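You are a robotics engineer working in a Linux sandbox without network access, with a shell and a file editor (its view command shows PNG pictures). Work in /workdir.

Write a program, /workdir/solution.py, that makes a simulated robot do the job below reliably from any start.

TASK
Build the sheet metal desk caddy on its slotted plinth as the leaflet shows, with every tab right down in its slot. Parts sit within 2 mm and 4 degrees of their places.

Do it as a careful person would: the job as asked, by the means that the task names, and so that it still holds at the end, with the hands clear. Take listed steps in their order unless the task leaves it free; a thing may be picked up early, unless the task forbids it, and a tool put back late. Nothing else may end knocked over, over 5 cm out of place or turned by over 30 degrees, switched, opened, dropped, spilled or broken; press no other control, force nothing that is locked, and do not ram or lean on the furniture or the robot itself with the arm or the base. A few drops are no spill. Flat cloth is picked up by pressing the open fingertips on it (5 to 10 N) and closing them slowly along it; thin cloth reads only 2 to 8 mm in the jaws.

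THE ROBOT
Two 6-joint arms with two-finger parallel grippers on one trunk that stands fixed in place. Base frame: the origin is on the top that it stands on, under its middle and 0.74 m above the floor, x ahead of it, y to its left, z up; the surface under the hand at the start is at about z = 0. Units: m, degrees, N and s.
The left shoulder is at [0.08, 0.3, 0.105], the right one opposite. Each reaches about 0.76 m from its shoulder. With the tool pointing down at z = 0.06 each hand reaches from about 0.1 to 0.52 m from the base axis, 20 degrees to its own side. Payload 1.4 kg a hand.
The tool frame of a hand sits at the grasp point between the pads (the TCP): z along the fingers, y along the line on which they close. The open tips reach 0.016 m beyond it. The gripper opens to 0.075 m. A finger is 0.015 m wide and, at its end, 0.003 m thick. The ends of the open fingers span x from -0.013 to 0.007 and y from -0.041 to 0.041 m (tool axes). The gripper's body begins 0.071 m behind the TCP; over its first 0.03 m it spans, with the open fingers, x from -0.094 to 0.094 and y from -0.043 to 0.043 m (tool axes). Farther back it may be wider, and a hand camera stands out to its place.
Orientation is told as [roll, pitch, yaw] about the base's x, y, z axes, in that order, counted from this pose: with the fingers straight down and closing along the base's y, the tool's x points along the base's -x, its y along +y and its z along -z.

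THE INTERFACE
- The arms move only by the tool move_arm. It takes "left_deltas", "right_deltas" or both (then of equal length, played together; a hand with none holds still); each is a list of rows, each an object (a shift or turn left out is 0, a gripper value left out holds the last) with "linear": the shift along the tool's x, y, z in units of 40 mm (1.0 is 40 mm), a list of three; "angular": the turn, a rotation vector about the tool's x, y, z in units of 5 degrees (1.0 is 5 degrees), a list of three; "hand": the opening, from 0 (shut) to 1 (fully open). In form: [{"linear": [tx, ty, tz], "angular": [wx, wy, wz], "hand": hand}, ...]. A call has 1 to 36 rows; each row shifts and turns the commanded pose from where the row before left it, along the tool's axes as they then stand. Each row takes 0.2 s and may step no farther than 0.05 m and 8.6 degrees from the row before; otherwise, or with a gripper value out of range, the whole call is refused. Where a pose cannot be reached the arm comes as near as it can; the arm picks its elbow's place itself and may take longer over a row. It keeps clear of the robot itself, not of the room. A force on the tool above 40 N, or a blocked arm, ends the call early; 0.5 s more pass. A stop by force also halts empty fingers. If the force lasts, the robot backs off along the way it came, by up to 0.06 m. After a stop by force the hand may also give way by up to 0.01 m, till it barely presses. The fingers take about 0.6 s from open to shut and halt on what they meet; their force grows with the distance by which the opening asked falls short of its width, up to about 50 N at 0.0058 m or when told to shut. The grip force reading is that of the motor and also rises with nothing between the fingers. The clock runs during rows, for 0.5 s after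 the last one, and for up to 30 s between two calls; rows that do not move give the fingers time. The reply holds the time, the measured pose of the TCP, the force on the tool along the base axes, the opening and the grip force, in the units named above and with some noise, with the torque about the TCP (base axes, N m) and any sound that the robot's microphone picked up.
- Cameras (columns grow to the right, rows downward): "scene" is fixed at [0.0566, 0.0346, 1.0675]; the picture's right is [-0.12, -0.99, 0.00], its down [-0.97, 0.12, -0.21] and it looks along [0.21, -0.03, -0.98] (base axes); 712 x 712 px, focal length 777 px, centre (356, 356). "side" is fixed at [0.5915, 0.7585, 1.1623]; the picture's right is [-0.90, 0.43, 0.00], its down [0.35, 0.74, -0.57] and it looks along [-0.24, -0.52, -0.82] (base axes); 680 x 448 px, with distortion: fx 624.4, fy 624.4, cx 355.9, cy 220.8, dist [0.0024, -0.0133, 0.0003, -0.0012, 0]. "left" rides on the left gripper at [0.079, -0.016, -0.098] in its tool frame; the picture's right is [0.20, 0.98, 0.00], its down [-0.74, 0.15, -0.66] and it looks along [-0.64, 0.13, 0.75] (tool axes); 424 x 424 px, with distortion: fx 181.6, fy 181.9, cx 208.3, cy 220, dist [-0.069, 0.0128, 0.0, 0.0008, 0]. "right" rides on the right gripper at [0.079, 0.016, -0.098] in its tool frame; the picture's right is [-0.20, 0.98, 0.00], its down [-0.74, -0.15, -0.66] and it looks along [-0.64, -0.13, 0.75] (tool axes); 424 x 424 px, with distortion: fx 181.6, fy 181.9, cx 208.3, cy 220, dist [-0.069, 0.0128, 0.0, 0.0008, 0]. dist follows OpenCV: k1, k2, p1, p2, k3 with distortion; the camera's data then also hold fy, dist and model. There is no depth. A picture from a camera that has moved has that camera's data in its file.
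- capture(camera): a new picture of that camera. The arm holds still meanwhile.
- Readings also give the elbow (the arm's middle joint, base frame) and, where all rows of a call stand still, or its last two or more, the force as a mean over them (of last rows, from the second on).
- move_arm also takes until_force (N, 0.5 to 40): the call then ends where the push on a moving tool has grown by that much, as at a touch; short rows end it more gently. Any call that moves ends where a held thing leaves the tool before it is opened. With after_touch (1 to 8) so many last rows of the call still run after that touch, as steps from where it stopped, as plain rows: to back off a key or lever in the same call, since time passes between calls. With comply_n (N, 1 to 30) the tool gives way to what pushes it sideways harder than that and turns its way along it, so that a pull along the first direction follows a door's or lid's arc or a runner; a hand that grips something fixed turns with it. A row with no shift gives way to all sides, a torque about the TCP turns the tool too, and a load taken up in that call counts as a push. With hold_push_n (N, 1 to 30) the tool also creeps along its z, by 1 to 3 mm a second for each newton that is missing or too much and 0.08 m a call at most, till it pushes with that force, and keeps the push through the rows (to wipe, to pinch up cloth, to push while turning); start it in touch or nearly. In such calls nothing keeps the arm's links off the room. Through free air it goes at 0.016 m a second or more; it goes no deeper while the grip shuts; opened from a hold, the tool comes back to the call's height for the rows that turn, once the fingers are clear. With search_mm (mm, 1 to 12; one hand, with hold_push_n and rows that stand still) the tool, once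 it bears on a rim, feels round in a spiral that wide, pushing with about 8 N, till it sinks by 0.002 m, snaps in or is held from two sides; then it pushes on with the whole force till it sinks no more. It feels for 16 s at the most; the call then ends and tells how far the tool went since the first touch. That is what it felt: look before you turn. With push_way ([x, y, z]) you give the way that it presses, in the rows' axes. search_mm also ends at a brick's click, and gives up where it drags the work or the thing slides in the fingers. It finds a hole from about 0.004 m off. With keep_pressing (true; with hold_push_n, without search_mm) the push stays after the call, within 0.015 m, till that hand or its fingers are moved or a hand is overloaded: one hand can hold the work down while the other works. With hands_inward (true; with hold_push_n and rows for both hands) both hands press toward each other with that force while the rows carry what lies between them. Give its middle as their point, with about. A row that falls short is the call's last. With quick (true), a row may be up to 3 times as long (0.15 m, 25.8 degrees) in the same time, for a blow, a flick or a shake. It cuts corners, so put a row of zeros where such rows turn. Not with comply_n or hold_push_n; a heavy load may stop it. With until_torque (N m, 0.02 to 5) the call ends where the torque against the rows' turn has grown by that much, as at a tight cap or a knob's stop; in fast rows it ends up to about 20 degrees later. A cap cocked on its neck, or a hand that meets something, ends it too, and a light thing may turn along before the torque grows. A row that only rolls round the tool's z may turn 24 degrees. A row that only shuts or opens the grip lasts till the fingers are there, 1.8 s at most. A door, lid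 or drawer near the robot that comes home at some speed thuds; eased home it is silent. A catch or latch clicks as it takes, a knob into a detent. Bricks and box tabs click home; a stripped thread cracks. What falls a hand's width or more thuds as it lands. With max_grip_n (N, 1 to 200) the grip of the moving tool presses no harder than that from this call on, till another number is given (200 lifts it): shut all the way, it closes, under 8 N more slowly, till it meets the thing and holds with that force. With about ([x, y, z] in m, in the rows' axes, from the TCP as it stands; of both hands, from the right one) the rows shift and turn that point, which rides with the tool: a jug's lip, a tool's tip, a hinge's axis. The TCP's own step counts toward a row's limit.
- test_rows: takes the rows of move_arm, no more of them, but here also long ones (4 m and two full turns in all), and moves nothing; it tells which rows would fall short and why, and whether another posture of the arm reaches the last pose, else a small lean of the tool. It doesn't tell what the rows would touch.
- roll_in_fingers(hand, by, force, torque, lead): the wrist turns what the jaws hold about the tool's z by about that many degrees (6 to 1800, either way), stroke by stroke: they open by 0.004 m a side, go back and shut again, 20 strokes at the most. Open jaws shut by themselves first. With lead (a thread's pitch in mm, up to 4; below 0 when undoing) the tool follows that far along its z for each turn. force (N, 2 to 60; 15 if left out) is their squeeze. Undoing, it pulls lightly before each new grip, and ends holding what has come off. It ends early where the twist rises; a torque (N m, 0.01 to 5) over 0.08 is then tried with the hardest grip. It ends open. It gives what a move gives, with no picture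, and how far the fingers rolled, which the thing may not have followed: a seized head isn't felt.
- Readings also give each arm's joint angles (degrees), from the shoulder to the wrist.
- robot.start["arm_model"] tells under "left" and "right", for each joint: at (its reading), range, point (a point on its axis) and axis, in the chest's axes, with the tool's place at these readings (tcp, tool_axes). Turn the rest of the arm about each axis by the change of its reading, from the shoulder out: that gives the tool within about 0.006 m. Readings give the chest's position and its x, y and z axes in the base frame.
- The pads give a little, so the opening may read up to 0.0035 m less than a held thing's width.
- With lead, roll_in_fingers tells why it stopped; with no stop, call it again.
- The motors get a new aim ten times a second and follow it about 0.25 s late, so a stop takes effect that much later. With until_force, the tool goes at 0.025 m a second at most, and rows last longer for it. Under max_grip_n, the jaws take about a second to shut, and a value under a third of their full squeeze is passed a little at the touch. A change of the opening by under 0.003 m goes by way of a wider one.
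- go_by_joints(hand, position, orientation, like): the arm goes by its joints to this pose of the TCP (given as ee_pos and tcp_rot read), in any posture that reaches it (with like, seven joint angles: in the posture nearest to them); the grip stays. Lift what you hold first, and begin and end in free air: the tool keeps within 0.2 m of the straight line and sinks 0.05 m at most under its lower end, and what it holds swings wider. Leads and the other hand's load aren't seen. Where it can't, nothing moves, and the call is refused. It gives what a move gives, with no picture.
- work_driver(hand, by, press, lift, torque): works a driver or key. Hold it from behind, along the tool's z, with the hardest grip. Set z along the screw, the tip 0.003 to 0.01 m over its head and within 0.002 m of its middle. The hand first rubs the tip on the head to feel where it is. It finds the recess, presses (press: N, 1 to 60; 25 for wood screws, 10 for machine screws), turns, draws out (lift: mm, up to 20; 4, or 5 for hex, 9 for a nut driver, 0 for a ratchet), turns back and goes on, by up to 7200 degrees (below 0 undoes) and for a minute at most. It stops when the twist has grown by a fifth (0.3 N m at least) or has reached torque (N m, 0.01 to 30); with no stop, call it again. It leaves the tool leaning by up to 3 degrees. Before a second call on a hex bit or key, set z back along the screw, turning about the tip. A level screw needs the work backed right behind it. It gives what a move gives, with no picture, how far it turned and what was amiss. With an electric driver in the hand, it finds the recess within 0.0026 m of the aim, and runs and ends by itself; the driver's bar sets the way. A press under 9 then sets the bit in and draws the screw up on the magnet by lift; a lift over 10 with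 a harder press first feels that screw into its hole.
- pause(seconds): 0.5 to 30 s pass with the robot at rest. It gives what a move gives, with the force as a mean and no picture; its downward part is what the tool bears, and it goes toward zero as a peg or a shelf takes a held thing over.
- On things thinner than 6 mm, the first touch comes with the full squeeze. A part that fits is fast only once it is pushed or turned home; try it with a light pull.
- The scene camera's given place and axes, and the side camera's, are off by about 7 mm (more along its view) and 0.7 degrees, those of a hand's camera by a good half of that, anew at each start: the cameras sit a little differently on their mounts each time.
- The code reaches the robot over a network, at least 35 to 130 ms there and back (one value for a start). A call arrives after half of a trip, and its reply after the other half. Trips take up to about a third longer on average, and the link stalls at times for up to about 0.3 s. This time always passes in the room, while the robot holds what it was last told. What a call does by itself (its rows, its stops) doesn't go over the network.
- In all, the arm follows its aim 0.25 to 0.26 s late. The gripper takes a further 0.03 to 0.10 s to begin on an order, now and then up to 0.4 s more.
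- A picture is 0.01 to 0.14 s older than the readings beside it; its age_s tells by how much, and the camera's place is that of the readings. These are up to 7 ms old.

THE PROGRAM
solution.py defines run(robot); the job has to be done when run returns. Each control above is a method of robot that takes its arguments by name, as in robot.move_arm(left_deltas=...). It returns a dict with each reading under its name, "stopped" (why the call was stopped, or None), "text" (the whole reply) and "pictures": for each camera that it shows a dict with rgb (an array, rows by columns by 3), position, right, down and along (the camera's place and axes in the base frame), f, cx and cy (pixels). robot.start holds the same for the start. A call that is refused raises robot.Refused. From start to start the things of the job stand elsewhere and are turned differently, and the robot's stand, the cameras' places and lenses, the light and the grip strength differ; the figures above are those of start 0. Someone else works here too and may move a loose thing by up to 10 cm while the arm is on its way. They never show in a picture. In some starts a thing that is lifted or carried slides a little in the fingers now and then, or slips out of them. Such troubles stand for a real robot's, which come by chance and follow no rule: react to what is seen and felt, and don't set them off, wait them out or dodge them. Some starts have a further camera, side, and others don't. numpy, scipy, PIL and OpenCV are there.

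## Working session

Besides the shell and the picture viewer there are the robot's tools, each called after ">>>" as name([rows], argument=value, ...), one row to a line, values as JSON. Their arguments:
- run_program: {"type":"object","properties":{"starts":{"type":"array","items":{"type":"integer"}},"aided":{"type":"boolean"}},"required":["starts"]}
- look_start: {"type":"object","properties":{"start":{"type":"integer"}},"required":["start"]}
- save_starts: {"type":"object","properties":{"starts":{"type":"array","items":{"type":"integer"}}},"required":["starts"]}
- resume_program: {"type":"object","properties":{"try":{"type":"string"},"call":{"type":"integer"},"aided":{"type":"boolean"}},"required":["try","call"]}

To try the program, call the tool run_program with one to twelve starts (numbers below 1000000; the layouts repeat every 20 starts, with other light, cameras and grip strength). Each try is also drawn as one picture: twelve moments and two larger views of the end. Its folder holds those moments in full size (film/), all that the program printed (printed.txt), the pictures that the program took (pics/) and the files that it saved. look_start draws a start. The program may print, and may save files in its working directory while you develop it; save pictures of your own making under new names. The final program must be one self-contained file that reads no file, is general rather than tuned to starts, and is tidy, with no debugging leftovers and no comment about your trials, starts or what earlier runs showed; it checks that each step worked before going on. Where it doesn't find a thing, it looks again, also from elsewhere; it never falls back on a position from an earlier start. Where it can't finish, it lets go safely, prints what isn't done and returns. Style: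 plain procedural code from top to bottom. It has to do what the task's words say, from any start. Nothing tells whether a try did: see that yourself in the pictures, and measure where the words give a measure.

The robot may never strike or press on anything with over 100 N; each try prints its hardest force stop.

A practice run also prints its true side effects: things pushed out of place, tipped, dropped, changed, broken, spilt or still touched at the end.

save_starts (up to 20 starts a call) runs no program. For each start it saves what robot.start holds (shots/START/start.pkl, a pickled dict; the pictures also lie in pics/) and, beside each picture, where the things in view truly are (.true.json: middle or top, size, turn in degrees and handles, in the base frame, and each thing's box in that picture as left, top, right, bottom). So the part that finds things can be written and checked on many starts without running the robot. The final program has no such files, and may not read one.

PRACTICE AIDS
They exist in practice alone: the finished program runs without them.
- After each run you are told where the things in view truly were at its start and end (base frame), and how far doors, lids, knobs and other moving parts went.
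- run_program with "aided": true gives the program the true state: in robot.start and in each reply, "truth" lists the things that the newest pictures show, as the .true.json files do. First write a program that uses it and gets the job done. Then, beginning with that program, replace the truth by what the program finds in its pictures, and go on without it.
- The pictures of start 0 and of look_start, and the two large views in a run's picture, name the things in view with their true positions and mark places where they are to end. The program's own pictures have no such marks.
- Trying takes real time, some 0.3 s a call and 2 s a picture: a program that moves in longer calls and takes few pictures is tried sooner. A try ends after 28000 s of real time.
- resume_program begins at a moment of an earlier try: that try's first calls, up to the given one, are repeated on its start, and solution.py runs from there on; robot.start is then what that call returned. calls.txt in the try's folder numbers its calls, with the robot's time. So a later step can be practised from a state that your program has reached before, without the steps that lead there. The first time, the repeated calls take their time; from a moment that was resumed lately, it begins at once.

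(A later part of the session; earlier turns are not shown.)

```bash
cd /workdir; wc -l src/*.py; cat src/a_geo.py src/b_arm.py
```

```text
  237 src/a_geo.py
  100 src/b_arm.py
  185 src/c_fit.py
  286 src/d_find.py
  186 src/e_room.py
  207 src/f_plan.py
  326 src/g_move.py
  375 src/h_job.py
 1902 total
"""Builds the sheet metal desk caddy: seven parts, in the leaflet's order, tabs into slots.

The scene camera finds the things roughly. The hand cameras fit the parts' and the plinth's
edges exactly, so each part is steered onto its slots by sight and then felt home.
"""
import functools
import itertools

import cv2
import numpy as np
from scipy.optimize import least_squares
from scipy.sparse.csgraph import dijkstra
from scipy.spatial import ConvexHull
from scipy.spatial.distance import cdist
from scipy.spatial.transform import Rotation

MM = 0.001
DEG = np.pi / 180
HANDS = ("left", "right")


# ---------------------------------------------------------------- poses

def shift(x=0.0, y=0.0, z=0.0):
    T = np.eye(4)
    T[:3, 3] = x, y, z
    return T


def turn(axis, angle):
    """Turn about axis 0, 1 or 2; an array of angles gives a stack of poses."""
    angle = np.asarray(angle, float)
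    T = np.zeros(angle.shape + (4, 4))
    i, j = (axis + 1) % 3, (axis + 2) % 3
    T[..., 3, 3] = T[..., axis, axis] = 1
    T[..., i, i] = T[..., j, j] = np.cos(angle)
    T[..., j, i] = np.sin(angle)
    T[..., i, j] = -np.sin(angle)
    return T


def frame(R, p):
    T = np.eye(4)
    T[:3, :3], T[:3, 3] = R, p
    return T


def inv(T):
    return np.linalg.inv(T)


def twist(v):
    """The pose of a six-vector: shift, then rotation vector."""
    return frame(cv2.Rodrigues(np.array(v[3:], float))[0], v[:3])


def untwist(T):
    return np.r_[T[:3, 3], Rotation.from_matrix(T[:3, :3]).as_rotvec()]


def apply(T, points):
    return points @ np.swapaxes(T[..., :3, :3], -1, -2) + T[..., None, :3, 3]


def yaw_of(T):
    return np.arctan2(T[1, 0] - T[0, 1], T[0, 0] + T[1, 1])


def tilt_of(T):
    return np.arccos(np.clip(T[2, 2], -1, 1))


def wrap(angle, period=2 * np.pi):
    return (angle + period / 2) % period - period / 2


def norm(v):
    return np.linalg.norm(v, axis=-1)


def unit(v):
    return v / (norm(v)[..., None] + 1e-12)


# ---------------------------------------------------------------- solids

def block(x0, x1, y0, y1, z0, z1):
    """Corners of a box given in millimetres."""
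    return np.array(list(itertools.product((x0, x1), (y0, y1), (z0, z1))), float) * MM


def planes_of(blocks):
    """Outward face planes (n, 6, 4) of six-faced convex solids given by their corners (n, 8, 3)."""
    faces = blocks[:, [[0, 1, 2, 3], [4, 5, 6, 7], [0, 1, 4, 5], [2, 3, 6, 7], [0, 2, 4, 6], [1, 3, 5, 7]]]
    n = unit(np.cross(faces[:, :, 3] - faces[:, :, 0], faces[:, :, 2] - faces[:, :, 1]))
    n *= np.sign((n * (faces.mean(2) - blocks.mean(1)[:, None])).sum(-1))[..., None]
    return np.concatenate([n, -(faces * n[:, :, None]).sum(-1).max(-1)[..., None]], -1)


def ray_hits(eye, points, planes, start=0.0, end=1.0, grow=0.0):
    """Whether the ray from eye through each point meets a solid between these shares of its length."""
    if not len(planes):
        return np.zeros(len(points), bool)
    outside = planes[..., :3] @ eye + planes[..., 3] - grow
    slope = np.tensordot(points - eye, planes[..., :3], (1, 2))
    t = -outside / np.where(np.abs(slope) < 1e-12, 1e-12, slope)
    enter = np.where(slope <= -1e-12, t, -np.inf).max(-1)
    leave = np.where(slope > -1e-12, t, np.inf).min(-1)
    return (np.maximum(enter, start) < np.minimum(leave, end)).any(-1)


# ---------------------------------------------------------------- the caddy

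TAB = 8 * MM
PLINTH_TOP = 18 * MM
BEND = 3.0
PLINTH = "plinth"

# In the leaflet's order: width, depth and height, the place on the plinth (all in mm),
# the walls that bear a tab, whether the front is open, and the paint's hue (degrees in Cb, Cr).
DESIGN = {
    "tall letter pocket": dict(size=(86, 41, 85), place=(-58, 26.5), aside=(0, 0), tabs="lrb", open=True, hue=-63),
    "note pocket": dict(size=(86, 41, 50), place=(-58, -21.5), aside=(0, -10), tabs="lrb", open=True, hue=None),
    "tall pen tube": dict(size=(32, 32, 90), place=(12, 31), aside=(8, 0), tabs="lrbf", open=False, hue=122),
    "middle pen tube": dict(size=(32, 32, 70), place=(48, 31), aside=(12, 0), tabs="lrbf", open=False, hue=149),
    "short pen tube": dict(size=(32, 32, 50), place=(84, 31), aside=(12, 0), tabs="lrbf", open=False, hue=110),
    "clip well": dict(size=(44, 36, 24), place=(18, -25), aside=(6, -4), tabs="lr", open=False, hue=-23),
    "ticket pocket": dict(size=(50, 31, 38), place=(75, -26.5), aside=(6, -4), tabs="lrb", open=True, hue=-117),
}


def tabs_of(design):
    """Each tab's middle, the direction along its wall and the wall's outward normal."""
    w, d, _ = design["size"]
    side_y = 8 - d / 2 if design["open"] else 0
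    spots = {"l": ((1 - w / 2, side_y), (-1, 0)), "r": ((w / 2 - 1, side_y), (1, 0)),
             "b": ((0, d / 2 - 1), (0, 1)), "f": ((0, 1 - d / 2), (0, -1))}
    return [(np.array([*p, 0.0]), np.array([-n[1], n[0], 0.0]), np.array([*n, 0.0]))
            for p, n in (spots[k] for k in design["tabs"])]


def edge(a, b, face1, face2, kind=0, pitch=2.0):
    """Rows of (point, tangent, the two faces' normals, kind) along an edge given in millimetres."""
    a, b = np.array(a, float), np.array(b, float)
    n = max(1, round(norm(b - a) / pitch))
    return [np.r_[(a + (b - a) * (i + 0.5) / n) * MM, unit(b - a), face1, face2, kind] for i in range(n)]


def resting_poses(blocks, turns):
    """The ways in which a part can lie on a level top at z = 0, the upright one first."""
    volumes = np.ptp(blocks, axis=1).prod(1)
    middle = volumes @ blocks.mean(1) / volumes.sum()
    faces = ConvexHull(blocks.reshape(-1, 3)).equations
    poses = []
    for *normal, offset in faces[np.argsort(faces[:, 2])]:
        normal = np.array(normal)
        foot = middle - normal * (normal @ middle + offset)
        inside = faces[faces[:, :3] @ normal < 0.9999] @ np.r_[foot, 1]
        alike = turn(2, np.arange(turns) * 2 * np.pi / turns)[:, :3, :3] @ normal
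        if inside.max() < -0.02 * MM and all((alike @ -T[2, :3]).max() < 0.98 for T in poses):
            R = Rotation.align_vectors([[0, 0, -1]], [normal])[0].as_matrix()
            poses.append(frame(R, np.r_[-(R @ middle)[:2] * (len(poses) > 0), -offset]))
    return poses


def part_model(design):
    """A part's solids, edges and bends; its origin lies in the middle of its lower rim."""
    w, d, h = design["size"]
    x, y = w / 2, d / 2
    up, ex, ey = np.eye(3)[2], np.eye(3)[0], np.eye(3)[1]
    front = -y if design["open"] else BEND - y
    walls = [(np.array([s * x, front, 0]), np.array([s * x, y - BEND, 0]), s * ex) for s in (-1, 1)]
    walls += [(np.array([BEND - x, s * y, 0]), np.array([x - BEND, s * y, 0]), s * ey)
              for s in ((1,) if design["open"] else (1, -1))]
    corners = [(sx, sy) for sx in (-1, 1) for sy in ((1,) if design["open"] else (1, -1))]
    tabs = tabs_of(design)
    blocks, edges = [], []
    for a, b, n in walls:
        ends = np.array([a, b, a - 2 * n, b - 2 * n])
        low, high = ends.min(0), ends.max(0)
        blocks.append(block(low[0], high[0], low[1], high[1], 0, h))
        for inset, face in ((0, n), (2, -n)):
            edges += edge(a - inset * n + h * up, b - inset * n + h * up, face, up)
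            edges += [e for e in edge(a - inset * n, b - inset * n, face, -up)
                      if all(norm(e[:3] / MM - p) > 7.5 for p, _, _ in tabs)]
            if design["open"] and n[0]:
                edges += edge(a - inset * n + up, a - inset * n + (h - 1) * up, face, -ey)
    for sx, sy in corners:
        blocks.append(block(*sorted((sx * (x - BEND), sx * (x - 0.8))), *sorted((sy * (y - BEND), sy * (y - 0.8))), 0, h))
    for p, t, n in tabs:
        ends = np.array([p - 5.5 * t - n, p + 5.5 * t + n])
        low, high = ends.min(0), ends.max(0)
        blocks.append(block(low[0], high[0], low[1], high[1], -8, 0))
        for s in (-1, 1):
            edges += edge(p + s * n - 4 * t - 8 * up, p + s * n + 4 * t - 8 * up, s * n, -up, pitch=1.4)
            for k in (-1, 1):
                edges += edge(p + s * n + 6 * k * t - 1.5 * up, p + s * n + 6 * k * t - 5 * up, s * n, k * t)
    blocks = np.array(blocks)
    rim = [a - n + (b - a) * s for a, b, n in walls for s in np.linspace(-0.03, 1.03, 2 + int(norm(b - a) / 5))]
    cloud = np.array([p + z * up for p in rim for z in np.linspace(0, h, 2 + h // 15)]) * MM
    turns = 1 if design["open"] else 4 if w == d else 2
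    return dict(design, blocks=blocks, planes=planes_of(blocks), edges=np.array(edges), cloud=cloud,
                bends=[(np.array([sx * (x - BEND), sy * (y - BEND), 0]) * MM, sx, sy) for sx, sy in corners],
                height=h * MM, hull=block(-x, x, -y, y, -8, h), middle=(h * MM - TAB) / 2 * up,
                tips=np.array([p + k * 4.5 * t - 8 * up for p, t, _ in tabs for k in (-1, 1)]) * MM,
                seat=shift(*np.array(design["place"]) * MM),
                turns=turns, walls=walls, rests=resting_poses(blocks, turns))


def plinth_model():
    """The plinth's slots and outline; its origin lies in the middle of its top."""
    up, ex = np.eye(3)[2], np.eye(3)[0]
    slots, edges = [], []
    for design in DESIGN.values():
        for p, t, n in tabs_of(design):
            p = p + [*design["place"], 0]
            slots.append(np.array([p + 6.5 * a * t + 1.5 * b * n for a, b in ((-1, -1), (-1, 1), (1, 1), (1, -1))]) * MM)
            for s in (-1, 1):
                edges += edge(p + s * 1.5 * n - 5 * t, p + s * 1.5 * n + 5 * t, up, -s * n, kind=1, pitch=3.3)
                edges += edge(p + s * 6.5 * t - 0.5 * n, p + s * 6.5 * t + 0.5 * n, up, -s * t, kind=1)
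    for s in (-1, 1):
        edges += edge((110 * s, -54, 0), (110 * s, 54, 0), up, s * ex, kind=2, pitch=5)
    blocks = block(-110, 110, -58, 58, -18, -0.2)[None]
    cloud = np.array(list(itertools.product(np.linspace(-110, 110, 12), np.linspace(-60, 60, 7), [0.0]))) * MM
    return dict(blocks=blocks, planes=planes_of(blocks), edges=np.array(edges), bends=[], hue=None,
                slots=np.array(slots), cloud=cloud, hull=block(-110, 110, -61, 61, -18, 0))


MODEL = {name: part_model(design) for name, design in DESIGN.items()}
MODEL[PLINTH] = plinth_model()

# The leaflet leans back from its lower edge, whose middle is its origin; its stand lies behind it.
LEAFLET_FACE = turn(1, 28 * DEG)
LEAFLET = np.array([apply(LEAFLET_FACE, block(-10, 10, -220, 220, 0, 308)), block(-20, 195, -220, 220, 0, 14),
                    block(100, 195, -175, 175, 0, 185)])


# ---------------------------------------------------------------- the arms

# Joints here: base yaw, shoulder, elbow, wrist pitch, wrist yaw, roll; all zero with the
# upper arm upright and the forearm and the tool pointing ahead.
# The ranges leave out the weak postures, with the arm stretched or the wrist bent far sideways.
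LOW = np.array([-138, -88, -62, -88, -68, -118]) * DEG
HIGH = np.array([138, 118, 85, 86, 68, 118]) * DEG
LINKS = [(2, shift()), (1, shift(0.02)), (1, shift(z=0.264)), (1, shift(0.245, 0, 0.06)), (2, shift(0.074)), (0, shift())]
TOOL = shift(0.1663, 0, -0.044) @ turn(1, 90 * DEG)
FINGERS_DOWN = turn(1, np.pi)
FULL_OPENING = 75 * MM
PARK = np.array([0, -28, 5, 72, 0, 0]) * DEG
SHOULDER = {"left": np.array([0.06, 0.3, 0.105]), "right": np.array([0.06, -0.3, 0.105])}
# The arms' foot plates, and the scene camera's pole with its flange.
FITTINGS = np.array([block(15, 105, 190, 410, 0, 25), block(15, 105, -410, -190, 0, 25),
                     block(-60, 60, -60, 60, 0, 30), block(-45, 45, -45, 45, 0, 120), block(-28, 28, -28, 28, 0, 700)])


def link_frames(base, q):
    """The frame after each joint, and the tool's, for joint angles (..., 6)."""
    T, frames = shift(*base), []
    for i, (axis, offset) in enumerate(LINKS):
        T = T @ offset @ turn(axis, q[..., i])
        frames.append(T)
    return frames + [T @ TOOL]


def tool_at(base, q):
    return link_frames(base, q)[-1]


def joints_for(base, T):
    """Joint angles (..., 6) for tool poses (..., 4, 4), NaN where they are out of reach."""
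    wrist = T @ inv(TOOL)
    x, y, z = np.moveaxis(wrist[..., :3, 3] - base, -1, 0)
    yaw = np.arctan2(y, x)
    wrist = turn(2, -yaw) @ wrist
    swing = np.arcsin(np.clip(wrist[..., 1, 0], -1, 1))
    pitch = np.arctan2(-wrist[..., 2, 0], wrist[..., 0, 0])
    out, up = np.hypot(x, y) - 0.02 - 0.074 * np.cos(pitch), z + 0.074 * np.sin(pitch)
    upper, fore = 0.264, np.hypot(0.245, 0.06)
    cosine = (out ** 2 + up ** 2 - upper ** 2 - fore ** 2) / (2 * upper * fore)
    bend = np.arccos(np.where(np.abs(cosine) <= 1, cosine, np.nan))
    shoulder = np.arctan2(out, up) - np.arctan2(fore * np.sin(bend), upper + fore * np.cos(bend))
    elbow = bend - np.arctan2(0.245, 0.06)
    rest = turn(2, -swing) @ turn(1, -pitch) @ wrist
    return np.stack([yaw, shoulder, elbow, pitch - shoulder - elbow, swing,
                     np.arctan2(rest[..., 2, 1], rest[..., 1, 1])], -1)


def arm_balls(base, q):
    """Centres (..., n, 3) and radii of balls that cover an arm from its shoulder to its wrist."""
    frames = link_frames(base, q)
    spots = [(0, (0, 0, -0.04), 0.06), (1, (0, 0, 0), 0.055), (1, (0, 0, 0.066), 0.045), (1, (0, 0, 0.132), 0.045),
             (1, (0, 0, 0.198), 0.045), (2, (0, 0, 0), 0.06), (2, (0.04, 0, 0.055), 0.055), (2, (0.11, 0, 0.06), 0.045),
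             (2, (0.18, 0, 0.06), 0.045), (3, (0, 0, 0), 0.055), (3, (0.074, 0, 0), 0.05), (3, (0.074, 0, 0.06), 0.048)]
    return (np.stack([frames[i][..., :3, :] @ [*p, 1] for i, p, _ in spots], -2), np.array([r for _, _, r in spots]))


def read_tool(reply, hand):
    R = Rotation.from_euler("xyz", reply[hand + "_tcp_rot"], degrees=True).as_matrix()
    return frame(R @ FINGERS_DOWN[:3, :3], reply[hand + "_ee_pos"])


def wedge(z0, x0, y0, z1, x1, y1):
    """Corners of a solid between two level rectangles given in millimetres."""
    return np.array([(x[i], y[j], z) for i in (0, 1) for j in (0, 1) for z, x, y in ((z0, x0, y0), (z1, x1, y1))], float) * MM


FINGER = np.array([wedge(16, (-6, 6), (0, 2.5), -9, (-27, 6), (0, 8)),
                   wedge(-9, (-27, 6), (0, 8), -45, (-62, 6), (2, 24)),
                   wedge(-45, (-62, 6), (2, 24), -72, (-92, 6), (3, 30))])
HAND_BODY = np.array([block(-96, 6, -48, 48, -90, -59), block(-90, -12, -33, 33, -200, -88),
                      block(62, 102, -37, 37, -127, -82), block(-15, 80, -24, 24, -142, -103)])


def fingers(opening):
    one = FINGER + [0, opening / 2, 0]
    return np.concatenate([one, one * [1, -1, 1]])


def finger_model(opening):
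    """The fingers' outline as their own camera sees it."""
    outer = [(6.5, 2.2, 15), (6.5, 7.4, -10), (6.5, 23.6, -52), (6.5, 23.6, -58.5)]
    inner = [(-8.5, 0, 11.5), (-26.5, 0.3, -9.5), (-44.5, 1, -34.5)]
    edges = []
    for side in (-1, 1):
        for line, inward in ((outer, -side), (inner, side)):
            points = (np.array(line) + [0, opening / MM / 2, 0]) * [1, side, 1]
                edges += edge(a, b, [1, 0, 0], [0, inward, 0], kind=1)
        edges += edge((6.5, side * (opening / MM / 2 + 0.6), 15), (6.5, side * (opening / MM / 2 + 1.6), 15),
                      [1, 0, 0], [0, 0, -1], kind=1, pitch=0.25)
    return dict(edges=np.array(edges), planes=NO_SOLIDS, bends=[], hue=None)


NO_SOLIDS = np.zeros((0, 6, 4))
SAME = np.eye(4)
```

```bash
cd /workdir; cat src/c_fit.py src/d_find.py
```

```text
# ---------------------------------------------------------------- fitting edges in a picture

def make_view(picture):
    """A picture as brightness and two colour channels, with its lens and its given pose."""
    rgb = picture["rgb"].astype(np.float32)
    grey = cv2.blur(rgb, (5, 5)).reshape(-1, 3)[::7]
    plain = (np.ptp(grey, axis=1) < 0.3 * grey.max(1)) & (grey.max(1) > 50) & (grey.max(1) < 235)
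    cast = np.ones(3)
    if plain.sum() > 100:
        # The table, the coolest grey in sight, counts as neutral.
        grey = grey[plain]
        warmth = grey[:, 0] / grey[:, 2]
        low, high = np.percentile(warmth, (15, 45))
        cast = grey[(warmth >= low) & (warmth <= high)].mean(0)
        cast /= cast.mean()
    rgb = rgb / cast.astype(np.float32)
    luma = rgb @ np.array([0.299, 0.587, 0.114], np.float32)
    axes = np.stack([picture["right"], picture["down"], picture["along"]], 1)
    return dict(image=np.dstack([luma, 0.564 * (rgb[..., 2] - luma), 0.713 * (rgb[..., 0] - luma)]),
                focus=np.array([picture["f"], picture.get("fy", picture["f"])]),
                centre=np.array([picture["cx"], picture["cy"]]),
                dist=np.array(picture.get("dist", np.zeros(5)), float),
                pose=frame(Rotation.from_matrix(axes).as_matrix(), picture["position"]))


def project(view, points):
    """Pixels of points given in the camera's frame."""
    depth = np.maximum(points[..., 2], 5 * MM)
    x, y = np.clip(points[..., 0] / depth, -4, 4), np.clip(points[..., 1] / depth, -4, 4)
    k1, k2, p1, p2, k3 = view["dist"]
    r2 = x * x + y * y
    capped = np.minimum(r2, 3.5)
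    radial = 1 + capped * (k1 + capped * (k2 + capped * k3))
    return view["centre"] + view["focus"] * np.stack([x * radial + 2 * p1 * x * y + p2 * (r2 + 2 * x * x),
                                                      y * radial + 2 * p2 * x * y + p1 * (r2 + 2 * y * y)], -1)


def rays(view, pixels):
    """Directions, in the camera's frame, of pixels."""
    K = np.array([[view["focus"][0], 0, view["centre"][0]], [0, view["focus"][1], view["centre"][1]], [0, 0, 1]])
    flat = cv2.undistortPoints(np.asarray(pixels, float).reshape(-1, 1, 2), K, view["dist"])[:, 0]
    return np.c_[flat, np.ones(len(flat))]


def in_picture(view, pixels, border=3):
    height, width = view["image"].shape[:2]
    return ((pixels > border) & (pixels < np.array([width, height]) - 1 - border)).all(-1)


def visible_edges(view, model, T, screens):
    """The model's edge points that show at pose T (camera's frame), screens being solids in the way.

    Gives points, tangents and outward directions in the model's frame, how likely the brightness
    falls and rises outward there, and which of them have the background behind them.
    """
    eye = inv(T)[:3, 3]
    edges = [model["edges"]]
    for centre, sx, sy in model["bends"]:
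        sight = unit((centre - eye) * [1, 1, 0])
        for n in (np.cross(sight, [0, 0, 1]), -np.cross(sight, [0, 0, 1])):
            if n[0] * sx > 0 and n[1] * sy > 0:
                foot = centre / MM + BEND * n
                edges.append(np.array(edge(foot + [0, 0, 1], foot + [0, 0, model["height"] / MM - 1],
                                           unit(n - sight), unit(n + sight))))
    edges = np.concatenate(edges)
    sight = unit(eye - edges[:, :3])
    facing1, facing2 = (edges[:, 6:9] * sight).sum(1), (edges[:, 9:12] * sight).sum(1)
    seen = apply(T, edges[:, :3])
    keep = (np.maximum(facing1, facing2) > 0.02) & in_picture(view, project(view, seen)) & (seen[:, 2] > 0.02)
    edges, sight, facing1, facing2 = edges[keep], sight[keep], facing1[keep], facing2[keep]
    outline = np.minimum(facing1, facing2) < 0.02
    points, tangents, out = edges[:, :3], edges[:, 3:6], unit(edges[:, 6:9] + edges[:, 9:12])
    across = unit(np.cross(tangents, sight))
    across *= np.sign((across * np.where(edges[:, 12:] > 0, edges[:, 9:12], out)).sum(1) + 1e-9)[:, None]
    # A face that looks up is brighter than the wall below it, and a pale one than anything behind it.
    odds, sky = np.ones((len(edges), 2)), (view["pose"] @ T)[2, :3]
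    for top, side, facing in ((edges[:, 6:9], edges[:, 9:12], facing1), (edges[:, 9:12], edges[:, 6:9], facing2)):
        lit = (top @ sky > 0.8) & (facing > 0.1) & (~outline | (model["hue"] is None))
        odds[lit, ((across * side).sum(1) > 0)[lit].astype(int)] = 0.2
    odds[edges[:, 12] > 0] = 1, 0
    keep = ~ray_hits(eye, points + 0.3 * MM * out, model["planes"])
    keep &= ~ray_hits(eye, points, screens @ T, end=0.985, grow=1.2 * MM)
    pixel = norm(eye - points)[:, None] / view["focus"][0]
    outline &= ~ray_hits(eye, points + 1.5 * pixel * across, model["planes"], end=3.0)
    return points[keep], tangents[keep], across[keep], odds[keep], outline[keep]


def paint_of(model):
    return np.array([np.cos(model["hue"] * DEG), np.sin(model["hue"] * DEG)])


def strongest(response, offsets, reach):
    """For each profile, the offset and strength of the peak that is strong and near."""
    middle = response[:, 1:-1]
    peaks = (middle >= response[:, :-2]) & (middle > response[:, 2:]) & (np.abs(offsets[1:-1]) <= reach)
    best = np.argmax(np.where(peaks, middle, 0) * np.exp(-(offsets[1:-1] / reach) ** 2), axis=1)
    rows = np.arange(len(best))
    a, b, c = response[rows, best], response[rows, best + 1], response[rows, best + 2]
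    fine = 0.25 * (a - c) / np.minimum(a - 2 * b + c, -1e-6)
    return offsets[best + 1] + np.clip(fine, -0.25, 0.25), np.where(peaks[rows, best], np.maximum(b, 0), 0)


def measure_edges(view, model, T, seen, reach):
    """How far each edge point lies from its edge in the picture.

    Gives rows of (how the pixel moves with the model's six-vector, offset in pixels, weight).
    """
    points, tangents, across, odds, outline = seen
    base = project(view, apply(T, points))
    motion = np.stack([(project(view, apply(T, points + 1e-5 * e)) - base) / 1e-5 for e in np.eye(3)], -1)
    along = unit(np.einsum("nij,nj->ni", motion, tangents))
    normal = along[:, ::-1] * [1, -1]
    normal *= np.sign(np.einsum("ni,nij,nj->n", normal, motion, across))[:, None]
    slope = np.einsum("ni,nij->nj", normal, motion)
    jacobian = np.c_[slope, np.cross(points, slope)]
    steps = np.arange(-np.ceil(reach) - 2, np.ceil(reach) + 2.1, 0.5)
    profile = sum(cv2.remap(view["image"], (base[:, None] + steps[:, None] * normal[:, None] + s * along[:, None])
                            .astype(np.float32), None, cv2.INTER_CUBIC, borderMode=cv2.BORDER_REPLICATE)
                  for s in (-0.7, 0, 0.7)) / 3
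    offsets = steps[2:-2]
    luma = (profile[:, 3:-1, 0] - profile[:, 1:-3, 0]) * 0.7 + (profile[:, 4:, 0] - profile[:, :-4, 0]) * 0.15
    offset, strength = strongest(np.maximum(-luma * odds[:, :1], luma * odds[:, 1:]), offsets, reach)
    weight = np.clip((strength - 2) / 10, 0, 1)
    if model["hue"] is None:
        return np.c_[jacobian, offset, weight]
    paint = profile[..., 1:] @ paint_of(model)
    paint_offset, paint_strength = strongest(paint[:, :-4] - paint[:, 4:], offsets, reach + 0.5)
    paint_weight = np.clip((paint_strength - 2) / 6, 0, 1) * outline
    coarse = reach > 2.5
    return np.r_[np.c_[jacobian, offset, weight * (0.1 if coarse else 1)],
                 np.c_[jacobian, paint_offset, paint_weight * (1 if coarse else 0.3)]]


def carry(rows, T):
    """Edge rows of a member at pose T within a body, as rows of that body."""
    slope = rows[:, :3] @ T[:3, :3].T
    return np.c_[slope, rows[:, 3:6] @ T[:3, :3].T + np.cross(T[:3, 3], slope), rows[:, 6:]]


def spread(mm, degrees):
    """The information matrix of a pose that is known within these bounds."""
    return np.diag(1 / np.r_[np.ones(3) * mm * MM, np.ones(3) * degrees * DEG] ** 2)


def moved_to(info, T):
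    """An information matrix for one frame as that of a frame at pose T within it."""
    R, lever = T[:3, :3], np.cross(T[:3, 3], T[:3, :3].T).T
    change = np.block([[R, lever], [np.zeros((3, 3)), R]])
    return change.T @ info @ change


def fit_body(view, members, guess, known, screens, reaches=(6, 4, 2.5, 1.5, 1.2), start=None):
    """Fits a rigid body of (model, pose in the body) members to a picture.

    guess is its pose in the camera's frame and known the information that this guess holds.
    Gives the pose, the information after the fit, the share and number of edge points matched,
    and how sharply they match.
    """
    T = guess if start is None else start
    solids = [model["planes"] @ inv(place) for model, place in members]
    info, share, count, match = known, 0.0, 0, 0.0
    for step, reach in enumerate(reaches):
        if step == 0 or step == len(reaches) - 2 or reach > 3:
            seen = [visible_edges(view, model, T @ place,
                                  np.concatenate([screens] + [s @ inv(T) for j, s in enumerate(solids) if j != i]))
                    for i, (model, place) in enumerate(members)]
        rows = [carry(measure_edges(view, model, T @ place, s, reach), place)
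                for (model, place), s in zip(members, seen) if len(s[0])]
        if not rows:
            return dict(pose=T, info=known, share=0.0, count=0, match=0.0)
        found = [r.reshape(-1, len(s[0]), 8) for r, s in zip(rows, [s for s in seen if len(s[0])])]
        hits = np.concatenate([((np.abs(r[..., 6]) < 0.9) & (r[..., 7] > 0.05)).any(0) for r in found])
        match = np.concatenate([(np.sqrt(r[..., 7]) * np.exp(-(r[..., 6] / 0.8) ** 2)).max(0) for r in found]).mean()
        share, count = hits.mean(), int(hits.sum())
        rows = np.concatenate(rows)
        jacobian, offset, weight = rows[:, :6], rows[:, 6], rows[:, 7]
        drift, move = untwist(inv(guess) @ T), np.zeros(6)
        for scale in (reach, reach / 2, reach / 3, reach / 3):
            robust = weight / (1 + ((offset - jacobian @ move) / scale) ** 2) ** 2 / (0.4 + 0.15 * reach) ** 2
            info = known + (jacobian * robust[:, None]).T @ jacobian
            move = np.linalg.solve(info, jacobian.T @ (robust * offset) - known @ drift)
        T = T @ twist(move)
    return dict(pose=T, info=info, share=share, count=count, match=match)


# ---------------------------------------------------------------- finding things in a picture

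def on_level(view, pixels, height):
    """Where the rays of pixels meet a level plane."""
    eye, directions = view["pose"][:3, 3], rays(view, pixels) @ view["pose"][:3, :3].T
    return eye + directions * ((height - eye[2]) / np.minimum(directions[:, 2], -0.02))[:, None]


def find_mount(view, nominal, opening):
    """A hand camera's pose in its tool's frame, from where its fingers show."""
    model, guess = [(finger_model(opening), SAME)], inv(nominal)
    fits = [fit_body(view, model, guess, spread(5, 0.3), NO_SOLIDS, (6, 3, 1.5, 1.2), shift(x, y, z) @ guess)
            for x, y, z in itertools.product((-6 * MM, 0, 6 * MM), (-6 * MM, 0, 6 * MM), (-4 * MM, 4 * MM))]
    best = max(fits, key=lambda fit: fit["count"])
    return inv(best["pose"]), best["share"]


def slot_marks(view):
    """Pixels, and places at the plinth's height, of dark marks that have a slot's size."""
    luma = cv2.GaussianBlur(view["image"][..., 0], (0, 0), 0.6)
    size = 2 * int(2 + 2.5 * MM * view["focus"][0] / max(view["pose"][2, 3], 0.08)) + 1
    ground = cv2.morphologyEx(luma, cv2.MORPH_CLOSE, np.ones((size, size), np.uint8))
    dark = (luma < 0.8 * ground) & (ground > 0.75 * np.median(luma))
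    count, labels, stats, centres = cv2.connectedComponentsWithStats(dark.astype(np.uint8))
    marks = []
    for i in range(1, count):
        x, y, width, height, area = stats[i]
        if 3 <= area <= 600:
            rows, columns = np.nonzero(labels[y:y + height, x:x + width] == i)
            points = on_level(view, np.c_[columns + x, rows + y], PLINTH_TOP)[:, :2]
            short, long = np.sqrt(12 * np.maximum(np.linalg.eigvalsh(np.cov(points.T)), 0))
            if 7 * MM < long < 20 * MM and short < 0.65 * long:
                marks.append([*centres[i], *points.mean(0)])
    return np.array(marks).reshape(-1, 4)


def plinth_guesses(view):
    """Poses of the plinth, in the camera's frame, under which many dark marks are its slots."""
    marks = slot_marks(view)
    if len(marks) < 5:
        return []
    centres = MODEL[PLINTH]["slots"].mean(1)
    slots, spots = centres[:, 0] + 1j * centres[:, 1], marks[:, 2] + 1j * marks[:, 3]
    gaps = np.abs(spots[:, None] - spots)
    i, j = np.nonzero(np.triu((gaps > 0.025) & (gaps < 0.08)))
    pick = np.random.default_rng(0).permutation(len(i))[:600]
    i, j = i[pick], j[pick]
    a, b = np.nonzero(~np.eye(len(slots), dtype=bool))
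    ratio = (spots[j] - spots[i])[:, None] / (slots[b] - slots[a])
    pair, match = np.nonzero(np.abs(np.abs(ratio) - 1) < 0.08)
    spin = ratio[pair, match]
    origin = spots[i[pair]] - spin * slots[a[match]]
    grid = np.full((1000, 1000), 255, np.uint8)

    def cells(z):
        return (np.clip(z.real / 0.002 + 400, 0, 999).astype(int), np.clip(z.imag / 0.002 + 500, 0, 999).astype(int))

    grid[cells(spots)] = 0
    nearness = np.exp(-(cv2.distanceTransform(grid, cv2.DIST_L2, 3) / 2.0) ** 2)
    scores = nearness[cells(origin[:, None] + spin[:, None] * slots)].sum(1)
    guesses, taken = [], []
    for k in np.argsort(-scores)[:60]:
        if scores[k] < 3.5 or len(guesses) == 5:
            break
        if any(abs(origin[k] - origin[m]) < 0.008 and abs(spin[k] - spin[m]) < 0.15 for m in taken):
            continue
        taken.append(k)
        rough = inv(view["pose"]) @ shift(origin[k].real, origin[k].imag, PLINTH_TOP) @ turn(2, np.angle(spin[k]))

        def misses(v):
            offsets = project(view, apply(rough @ twist(v), centres))[:, None] - marks[:, :2]
            nearest = offsets[np.arange(len(centres)), norm(offsets).argmin(1)]
            return np.r_[nearest.ravel(), v[:3] / 0.02, v[3:] / 0.06]

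        v = np.zeros(6)
        for tolerance in (0.004 * view["focus"][0] / norm(rough[:3, 3]), 1.0):
            v = least_squares(misses, v, loss="cauchy", f_scale=tolerance, x_scale="jac", max_nfev=15).x
        guesses.append(rough @ twist(v))
    return guesses


def find_plinth(view):
    """The bare plinth's fit in a picture, or None."""
    fits = [fit_body(view, [(MODEL[PLINTH], SAME)], guess, spread(10, 3), NO_SOLIDS, (2, 1.5, 1.2))
            for guess in plinth_guesses(view)]
    fits = [fit for fit in fits if fit["count"] >= 70 and tilt_of(view["pose"] @ fit["pose"]) < 15 * DEG]
    return max(fits, key=lambda fit: fit["count"], default=None)


def paint_seen(view, hue, hidden):
    """How much each pixel shows of the paint of that hue, and where no other paint or thing is in its way.

    No hue stands for the pale cream paint.
    """
    image = cv2.GaussianBlur(view["image"], (0, 0), 0.7)
    tint = (image[..., 1] + 1j * image[..., 2]) / (image[..., 0] + 15)
    if hue is None:
        lit = np.clip(image[..., 0] / np.median(image[..., 0]) * 3 - 1.3, 0, 1)
        paint = np.clip(((tint * np.exp(-143j * DEG)).real - 0.006) / 0.022, 0, 1) * lit
        foreign = cv2.dilate((np.abs(tint) > 0.11).astype(np.uint8), np.ones((5, 5), np.uint8)) > 0
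    else:
        tint = tint * np.exp(-1j * hue * DEG)
        paint = np.clip((tint.real - 2 * np.abs(tint.imag) - 0.04) / 0.14, 0, 1)
        others = [(design["hue"] - hue) % 360 for design in DESIGN.values() if design["hue"] not in (None, hue)]
        angle = np.degrees(np.angle(tint))
        foreign = (np.abs(tint) > 0.07) & ((angle > min(others) / 2) | (angle < max(others) / 2 - 180))
    shown = ~hidden & ~foreign
    return (paint * shown).astype(np.float32), shown.astype(np.float32)


def shade(view, solids, balls=()):
    """The pixels that these solids (corners) and balls (centre and radius) cover."""
    mask = np.zeros(view["image"].shape[:2], np.uint8)
    to_camera = inv(view["pose"])
    steps = np.linspace(0, 1, 5)[:, None, None, None]
    outlines = [(c[:, None] + steps * (c - c[:, None])).reshape(-1, 3) for c in solids]
    outlines += [ball[:3] + ball[3] * unit(np.array(list(itertools.product((-1, 0, 1), repeat=3)), float))
                 for ball in balls]
    for outline in outlines:
        points = apply(to_camera, outline)
        points = points[points[:, 2] > 0.25 * norm(points)]
        if len(points) > 2:
            cv2.fillConvexPoly(mask, cv2.convexHull(project(view, points).round().astype(np.int32)), 1)
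    return cv2.dilate(mask, np.ones((5, 5), np.uint8)) > 0


def find_leaflet(view, hidden):
    """The pose of the large cream sheet, or None."""
    luma = view["image"][..., 0]
    cream = (cv2.blur(paint_seen(view, None, hidden)[0], (5, 5)) > 0.6) & (luma > 0.9 * np.median(luma))
    votes = np.where(hidden, 0, cv2.morphologyEx(cream.astype(np.float32), cv2.MORPH_CLOSE, np.ones((15, 15))) - 0.45)
    votes = cv2.blur(votes, (5, 5))
    across, up = np.meshgrid(np.linspace(-0.205, 0.205, 21), np.linspace(0.005, 0.295, 15))
    sheet = apply(LEAFLET_FACE, np.c_[0 * up.ravel(), across.ravel(), up.ravel()])
    best = np.array([0.5, 0.0, 0.0])
    for step, counts in (((0.02, 0.03, 10 * DEG), (11, 14, 3)), ((0.004, 0.005, 1.5 * DEG), (5, 6, 5))):
        trials = best + np.array(list(itertools.product(*(range(-n, n + 1) for n in counts)))) * step
        poses = turn(2, trials[:, 2])
        poses[:, :2, 3] = trials[:, :2]
        pixels = project(view, apply(inv(view["pose"]) @ poses, sheet)).astype(np.float32)
        scores = cv2.remap(votes, pixels, None, cv2.INTER_LINEAR).mean(1)
        best = trials[scores.argmax()]
    return poses[scores.argmax()] if scores.max() > 0.05 else None


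def paint_spots(view, paint, height):
    """Where the patches of paint that have about a part's size lie, taken to be so high; the likeliest first."""
    eye = view["pose"][:3, 3]
    _, _, stats, centres = cv2.connectedComponentsWithStats(cv2.dilate((paint > 0.45).astype(np.uint8), np.ones((3, 3), np.uint8)))
    spots = on_level(view, centres, height)
    distance = norm(spots - eye)
    areas = stats[:, 4] * (distance / view["focus"][0] / MM) ** 2
    return [spots[i] for i in np.argsort(np.abs(np.log(areas / 2000))) if i and 250 < areas[i] < 25000 and stats[i, 4] > 30
            and -0.1 < spots[i, 0] < 0.72 and abs(spots[i, 1]) < 0.68 and eye[2] > 0.45 * distance[i]]


def match_outlines(view, model, maps, middle, attitudes):
    """How well a part's outline covers its paint near a place in each attitude, and the rays to its middle."""
    eye = view["pose"][:3, 3]
    ahead = unit(middle - eye)
    right = unit(np.cross(ahead, [0.01, 1, 0]))
    axes, focus, half = np.c_[right, np.cross(ahead, right), ahead], norm(middle - eye) / (1.8 * MM), 56
    grid = np.dstack([*(np.meshgrid(*[np.arange(-half, half + 1) / focus] * 2)), np.ones((2 * half + 1,) * 2)])
    pixels = project(view, grid @ axes.T @ view["pose"][:3, :3]).astype(np.float32)
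    paint, shown = (cv2.GaussianBlur(cv2.remap(m, pixels, None, cv2.INTER_LINEAR), (0, 0), 0.7) for m in maps)
    scores, places = np.zeros(len(attitudes)), np.zeros((len(attitudes), 2))
    for i, R in enumerate(attitudes):
        corners = ((model["blocks"] - model["middle"]) @ R.T + middle - eye) @ axes
        corners = corners[..., :2] / np.maximum(corners[..., 2:], 0.02) * focus
        low = np.floor(corners.min((0, 1))) - 5
        size = np.ceil(corners.max((0, 1)) - low).astype(int) + 6
        if size.max() > 2 * half:
            continue
        outline = np.zeros(2 * size[::-1], np.uint8)
        for corner in ((corners - low) * 32 + 8).astype(np.int32):
            cv2.fillConvexPoly(outline, cv2.convexHull(corner), 1, shift=4)
        outline = cv2.GaussianBlur(cv2.resize(outline.astype(np.float32), size, interpolation=cv2.INTER_AREA), (0, 0), 0.9)
        around = cv2.dilate((outline > 0.2).astype(np.float32), np.ones((7, 7), np.uint8))
        due = 0.8 * cv2.matchTemplate(shown, outline ** 2, cv2.TM_CCORR) + 0.2 * (outline ** 2).sum()
        found = np.maximum(cv2.matchTemplate(paint ** 2, around, cv2.TM_CCORR), 0.1 * due)
        _, scores[i], _, place = cv2.minMaxLoc(cv2.matchTemplate(paint, outline, cv2.TM_CCORR) / np.sqrt(due * found))
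        places[i] = np.array(place) - half - low
    return scores, unit(np.c_[places, np.full(len(places), focus)] @ axes.T)


def best_turn(view, model, maps, pose, yaws):
    """The pose, shifted on its level and turned by one of these angles, whose outline matches best; and its score."""
    eye, middle = view["pose"][:3, 3], apply(pose, model["middle"])[0]
    attitudes = turn(2, yaws)[:, :3, :3] @ pose[:3, :3]
    scores, sights = match_outlines(view, model, maps, middle, attitudes)
    R, sight = attitudes[scores.argmax()], sights[scores.argmax()]
    return frame(R, eye + sight * (middle - eye)[2] / min(sight[2], -0.05) - R @ model["middle"]), scores.max()


def resting(pose, mm, degrees, height_mm, tilt_degrees):
    """The information matrix of a thing at rest whose place, turn, height and tilt are known so well."""
    R = np.kron(np.eye(2), pose[:3, :3])
    return R.T @ spread(np.array([mm, mm, height_mm]), np.array([tilt_degrees, tilt_degrees, degrees])) @ R


def stands(pose):
    """Whether a part at this pose stands on its tabs on the table."""
    return tilt_of(pose) < 6 * DEG and abs(pose[2, 3] - TAB) < 6 * MM


def looks_right(view, model, T, shown):
    """Whether enough of a part at pose T (camera's frame) shows, and a pale one's upper edges are bright."""
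    points = apply(T, model["cloud"])
    pixels, heights = project(view, points), apply(view["pose"], points)[:, 2]
    columns, rows = np.clip(pixels.round().astype(int), 0, np.array(shown.shape[::-1]) - 1).T
    clear = in_picture(view, pixels) & (shown[rows, columns] > 0)
    if clear.mean() < 0.45 or model["hue"] is not None:
        return clear.mean() >= 0.45
    top, luma = clear & (heights > heights.max() - 3 * MM), view["image"][..., 0]
    around = luma[max(rows.min() - 15, 0):rows.max() + 15, max(columns.min() - 15, 0):columns.max() + 15]
    bright = cv2.dilate(luma, np.ones((3, 3), np.uint8))[rows[top], columns[top]]
    return top.sum() > 5 and np.percentile(bright, 30) > 1.25 * np.percentile(around, 40)


def fit_part(view, model, maps, pose):
    """A part's fit from a pose that has its height and about its attitude; None where it doesn't show so."""
    pose, score = best_turn(view, model, maps, pose, np.arange(-9, 10, 3) * DEG)
    known = resting(pose, 6, 6, 3, 1) if stands(pose) else spread(6, 4)
    fit = fit_body(view, [(model, SAME)], inv(view["pose"]) @ pose, known, view["screens"], (3, 2, 1.5, 1.2))
    print("DEV   fit %s %.2f %.2f" % (model["size"], score, fit["share"]))
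    return dict(fit, score=score) if score > 0.82 and fit["share"] > 0.6 else None


def find_standing(view, model, maps, height=TAB):
    """Looks all over a picture for a part that stands with its lower rim so high; gives its fit or None."""
    fits = []
    for spot in paint_spots(view, maps[0], height + model["middle"][2])[:5]:
        pose, score = best_turn(view, model, maps, shift(*spot[:2], height), np.arange(0, 360 / model["turns"], 12) * DEG)
        fit = score > 0.6 and fit_part(view, model, maps, pose)
        if fit and fit["score"] > 0.85 and looks_right(view, model, fit["pose"], maps[1]):
            fits.append(fit)
    return max(fits, key=lambda fit: fit["score"] + fit["share"], default=None)


def find_lying(views, model, maps, middle):
    """The pose of a part that lies near a place in any attitude, from several pictures of it; or None."""
    eyes, chance = np.array([view["pose"][:3, 3] for view in views]), np.random.default_rng(0)

    def match(attitudes):
        scores, sights = zip(*(match_outlines(view, model, m, middle, attitudes) for view, m in zip(views, maps)))
        return np.mean(scores, 0), np.swapaxes(sights, 0, 1)

    def crossing(sights):
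        across = np.eye(3) - sights[:, :, None] * sights[:, None]
        return np.linalg.solve(across.sum(0) + 1e-3 * np.eye(3), np.einsum("nij,nj->i", across, eyes) + 1e-3 * middle)

    def improved(R):
        for degrees in (8, 5, 3):
            tries = np.r_[[R], Rotation.from_rotvec(chance.normal(0, degrees * DEG, (14, 3))).as_matrix() @ R]
            scores, sights = match(tries)
            R = tries[scores.argmax()]
        return scores.max(), R, sights[scores.argmax()]

    attitudes = np.r_[(turn(2, np.arange(0, 360, 15) * DEG)[:, None] @ model["rests"]).reshape(-1, 4, 4)[:, :3, :3],
                      Rotation.random(900, random_state=0).as_matrix()]
    for some in (attitudes[-60:], attitudes[-120:-60], attitudes):
        scores, sights = match(some)
        middle = crossing(sights[scores.argmax()])
    print("DEV lying", middle, "%.2f" % scores.max())
    if scores.max() < 0.6:
        return None
    found = [improved(R) for R in attitudes[np.argsort(-scores)[:8]]]
    # A box looks much the same on any of its sides, so these are all tried.
    _, R, sights = max(found, key=lambda choice: choice[0])
    middle, attitudes = crossing(sights), R @ Rotation.create_group("O").as_matrix()
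    found += [improved(R) for R in attitudes[np.argsort(-match(attitudes)[0])[:8]]]
    choices = []
    for score, R, sights in found:
        poses = [frame(R, eye + sight * norm(crossing(sights) - eye) - R @ model["middle"]) for eye, sight in zip(eyes, sights)]
        fits = [fit_body(view, [(model, SAME)], inv(view["pose"]) @ pose, moved_to(spread(5, 4), shift(*-model["middle"])),
                         view["screens"], (4, 3, 2, 1.5, 1.2)) for view, pose in zip(views, poses)]
        poses = np.array([view["pose"] @ fit["pose"] for view, fit in zip(views, fits)])
        R = Rotation.from_matrix(poses[:, :3, :3]).mean([fit["count"] ** 2 + 1 for fit in fits]).as_matrix()
        place = crossing(unit(apply(poses, model["middle"])[:, 0] - eyes))
        sharpness = np.mean([fit["match"] for fit in fits])
        choices.append((score + 0.4 * sharpness, score, max(fit["share"] for fit in fits), frame(R, place - R @ model["middle"])))
        print("DEV   choice %.3f %.3f %.2f" % (choices[-1][0], score, sharpness), R[2].round(2), (place / MM).round())
    _, score, share, pose = max(choices, key=lambda choice: choice[0])
    return pose if score > 0.75 and share > 0.65 else None
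```

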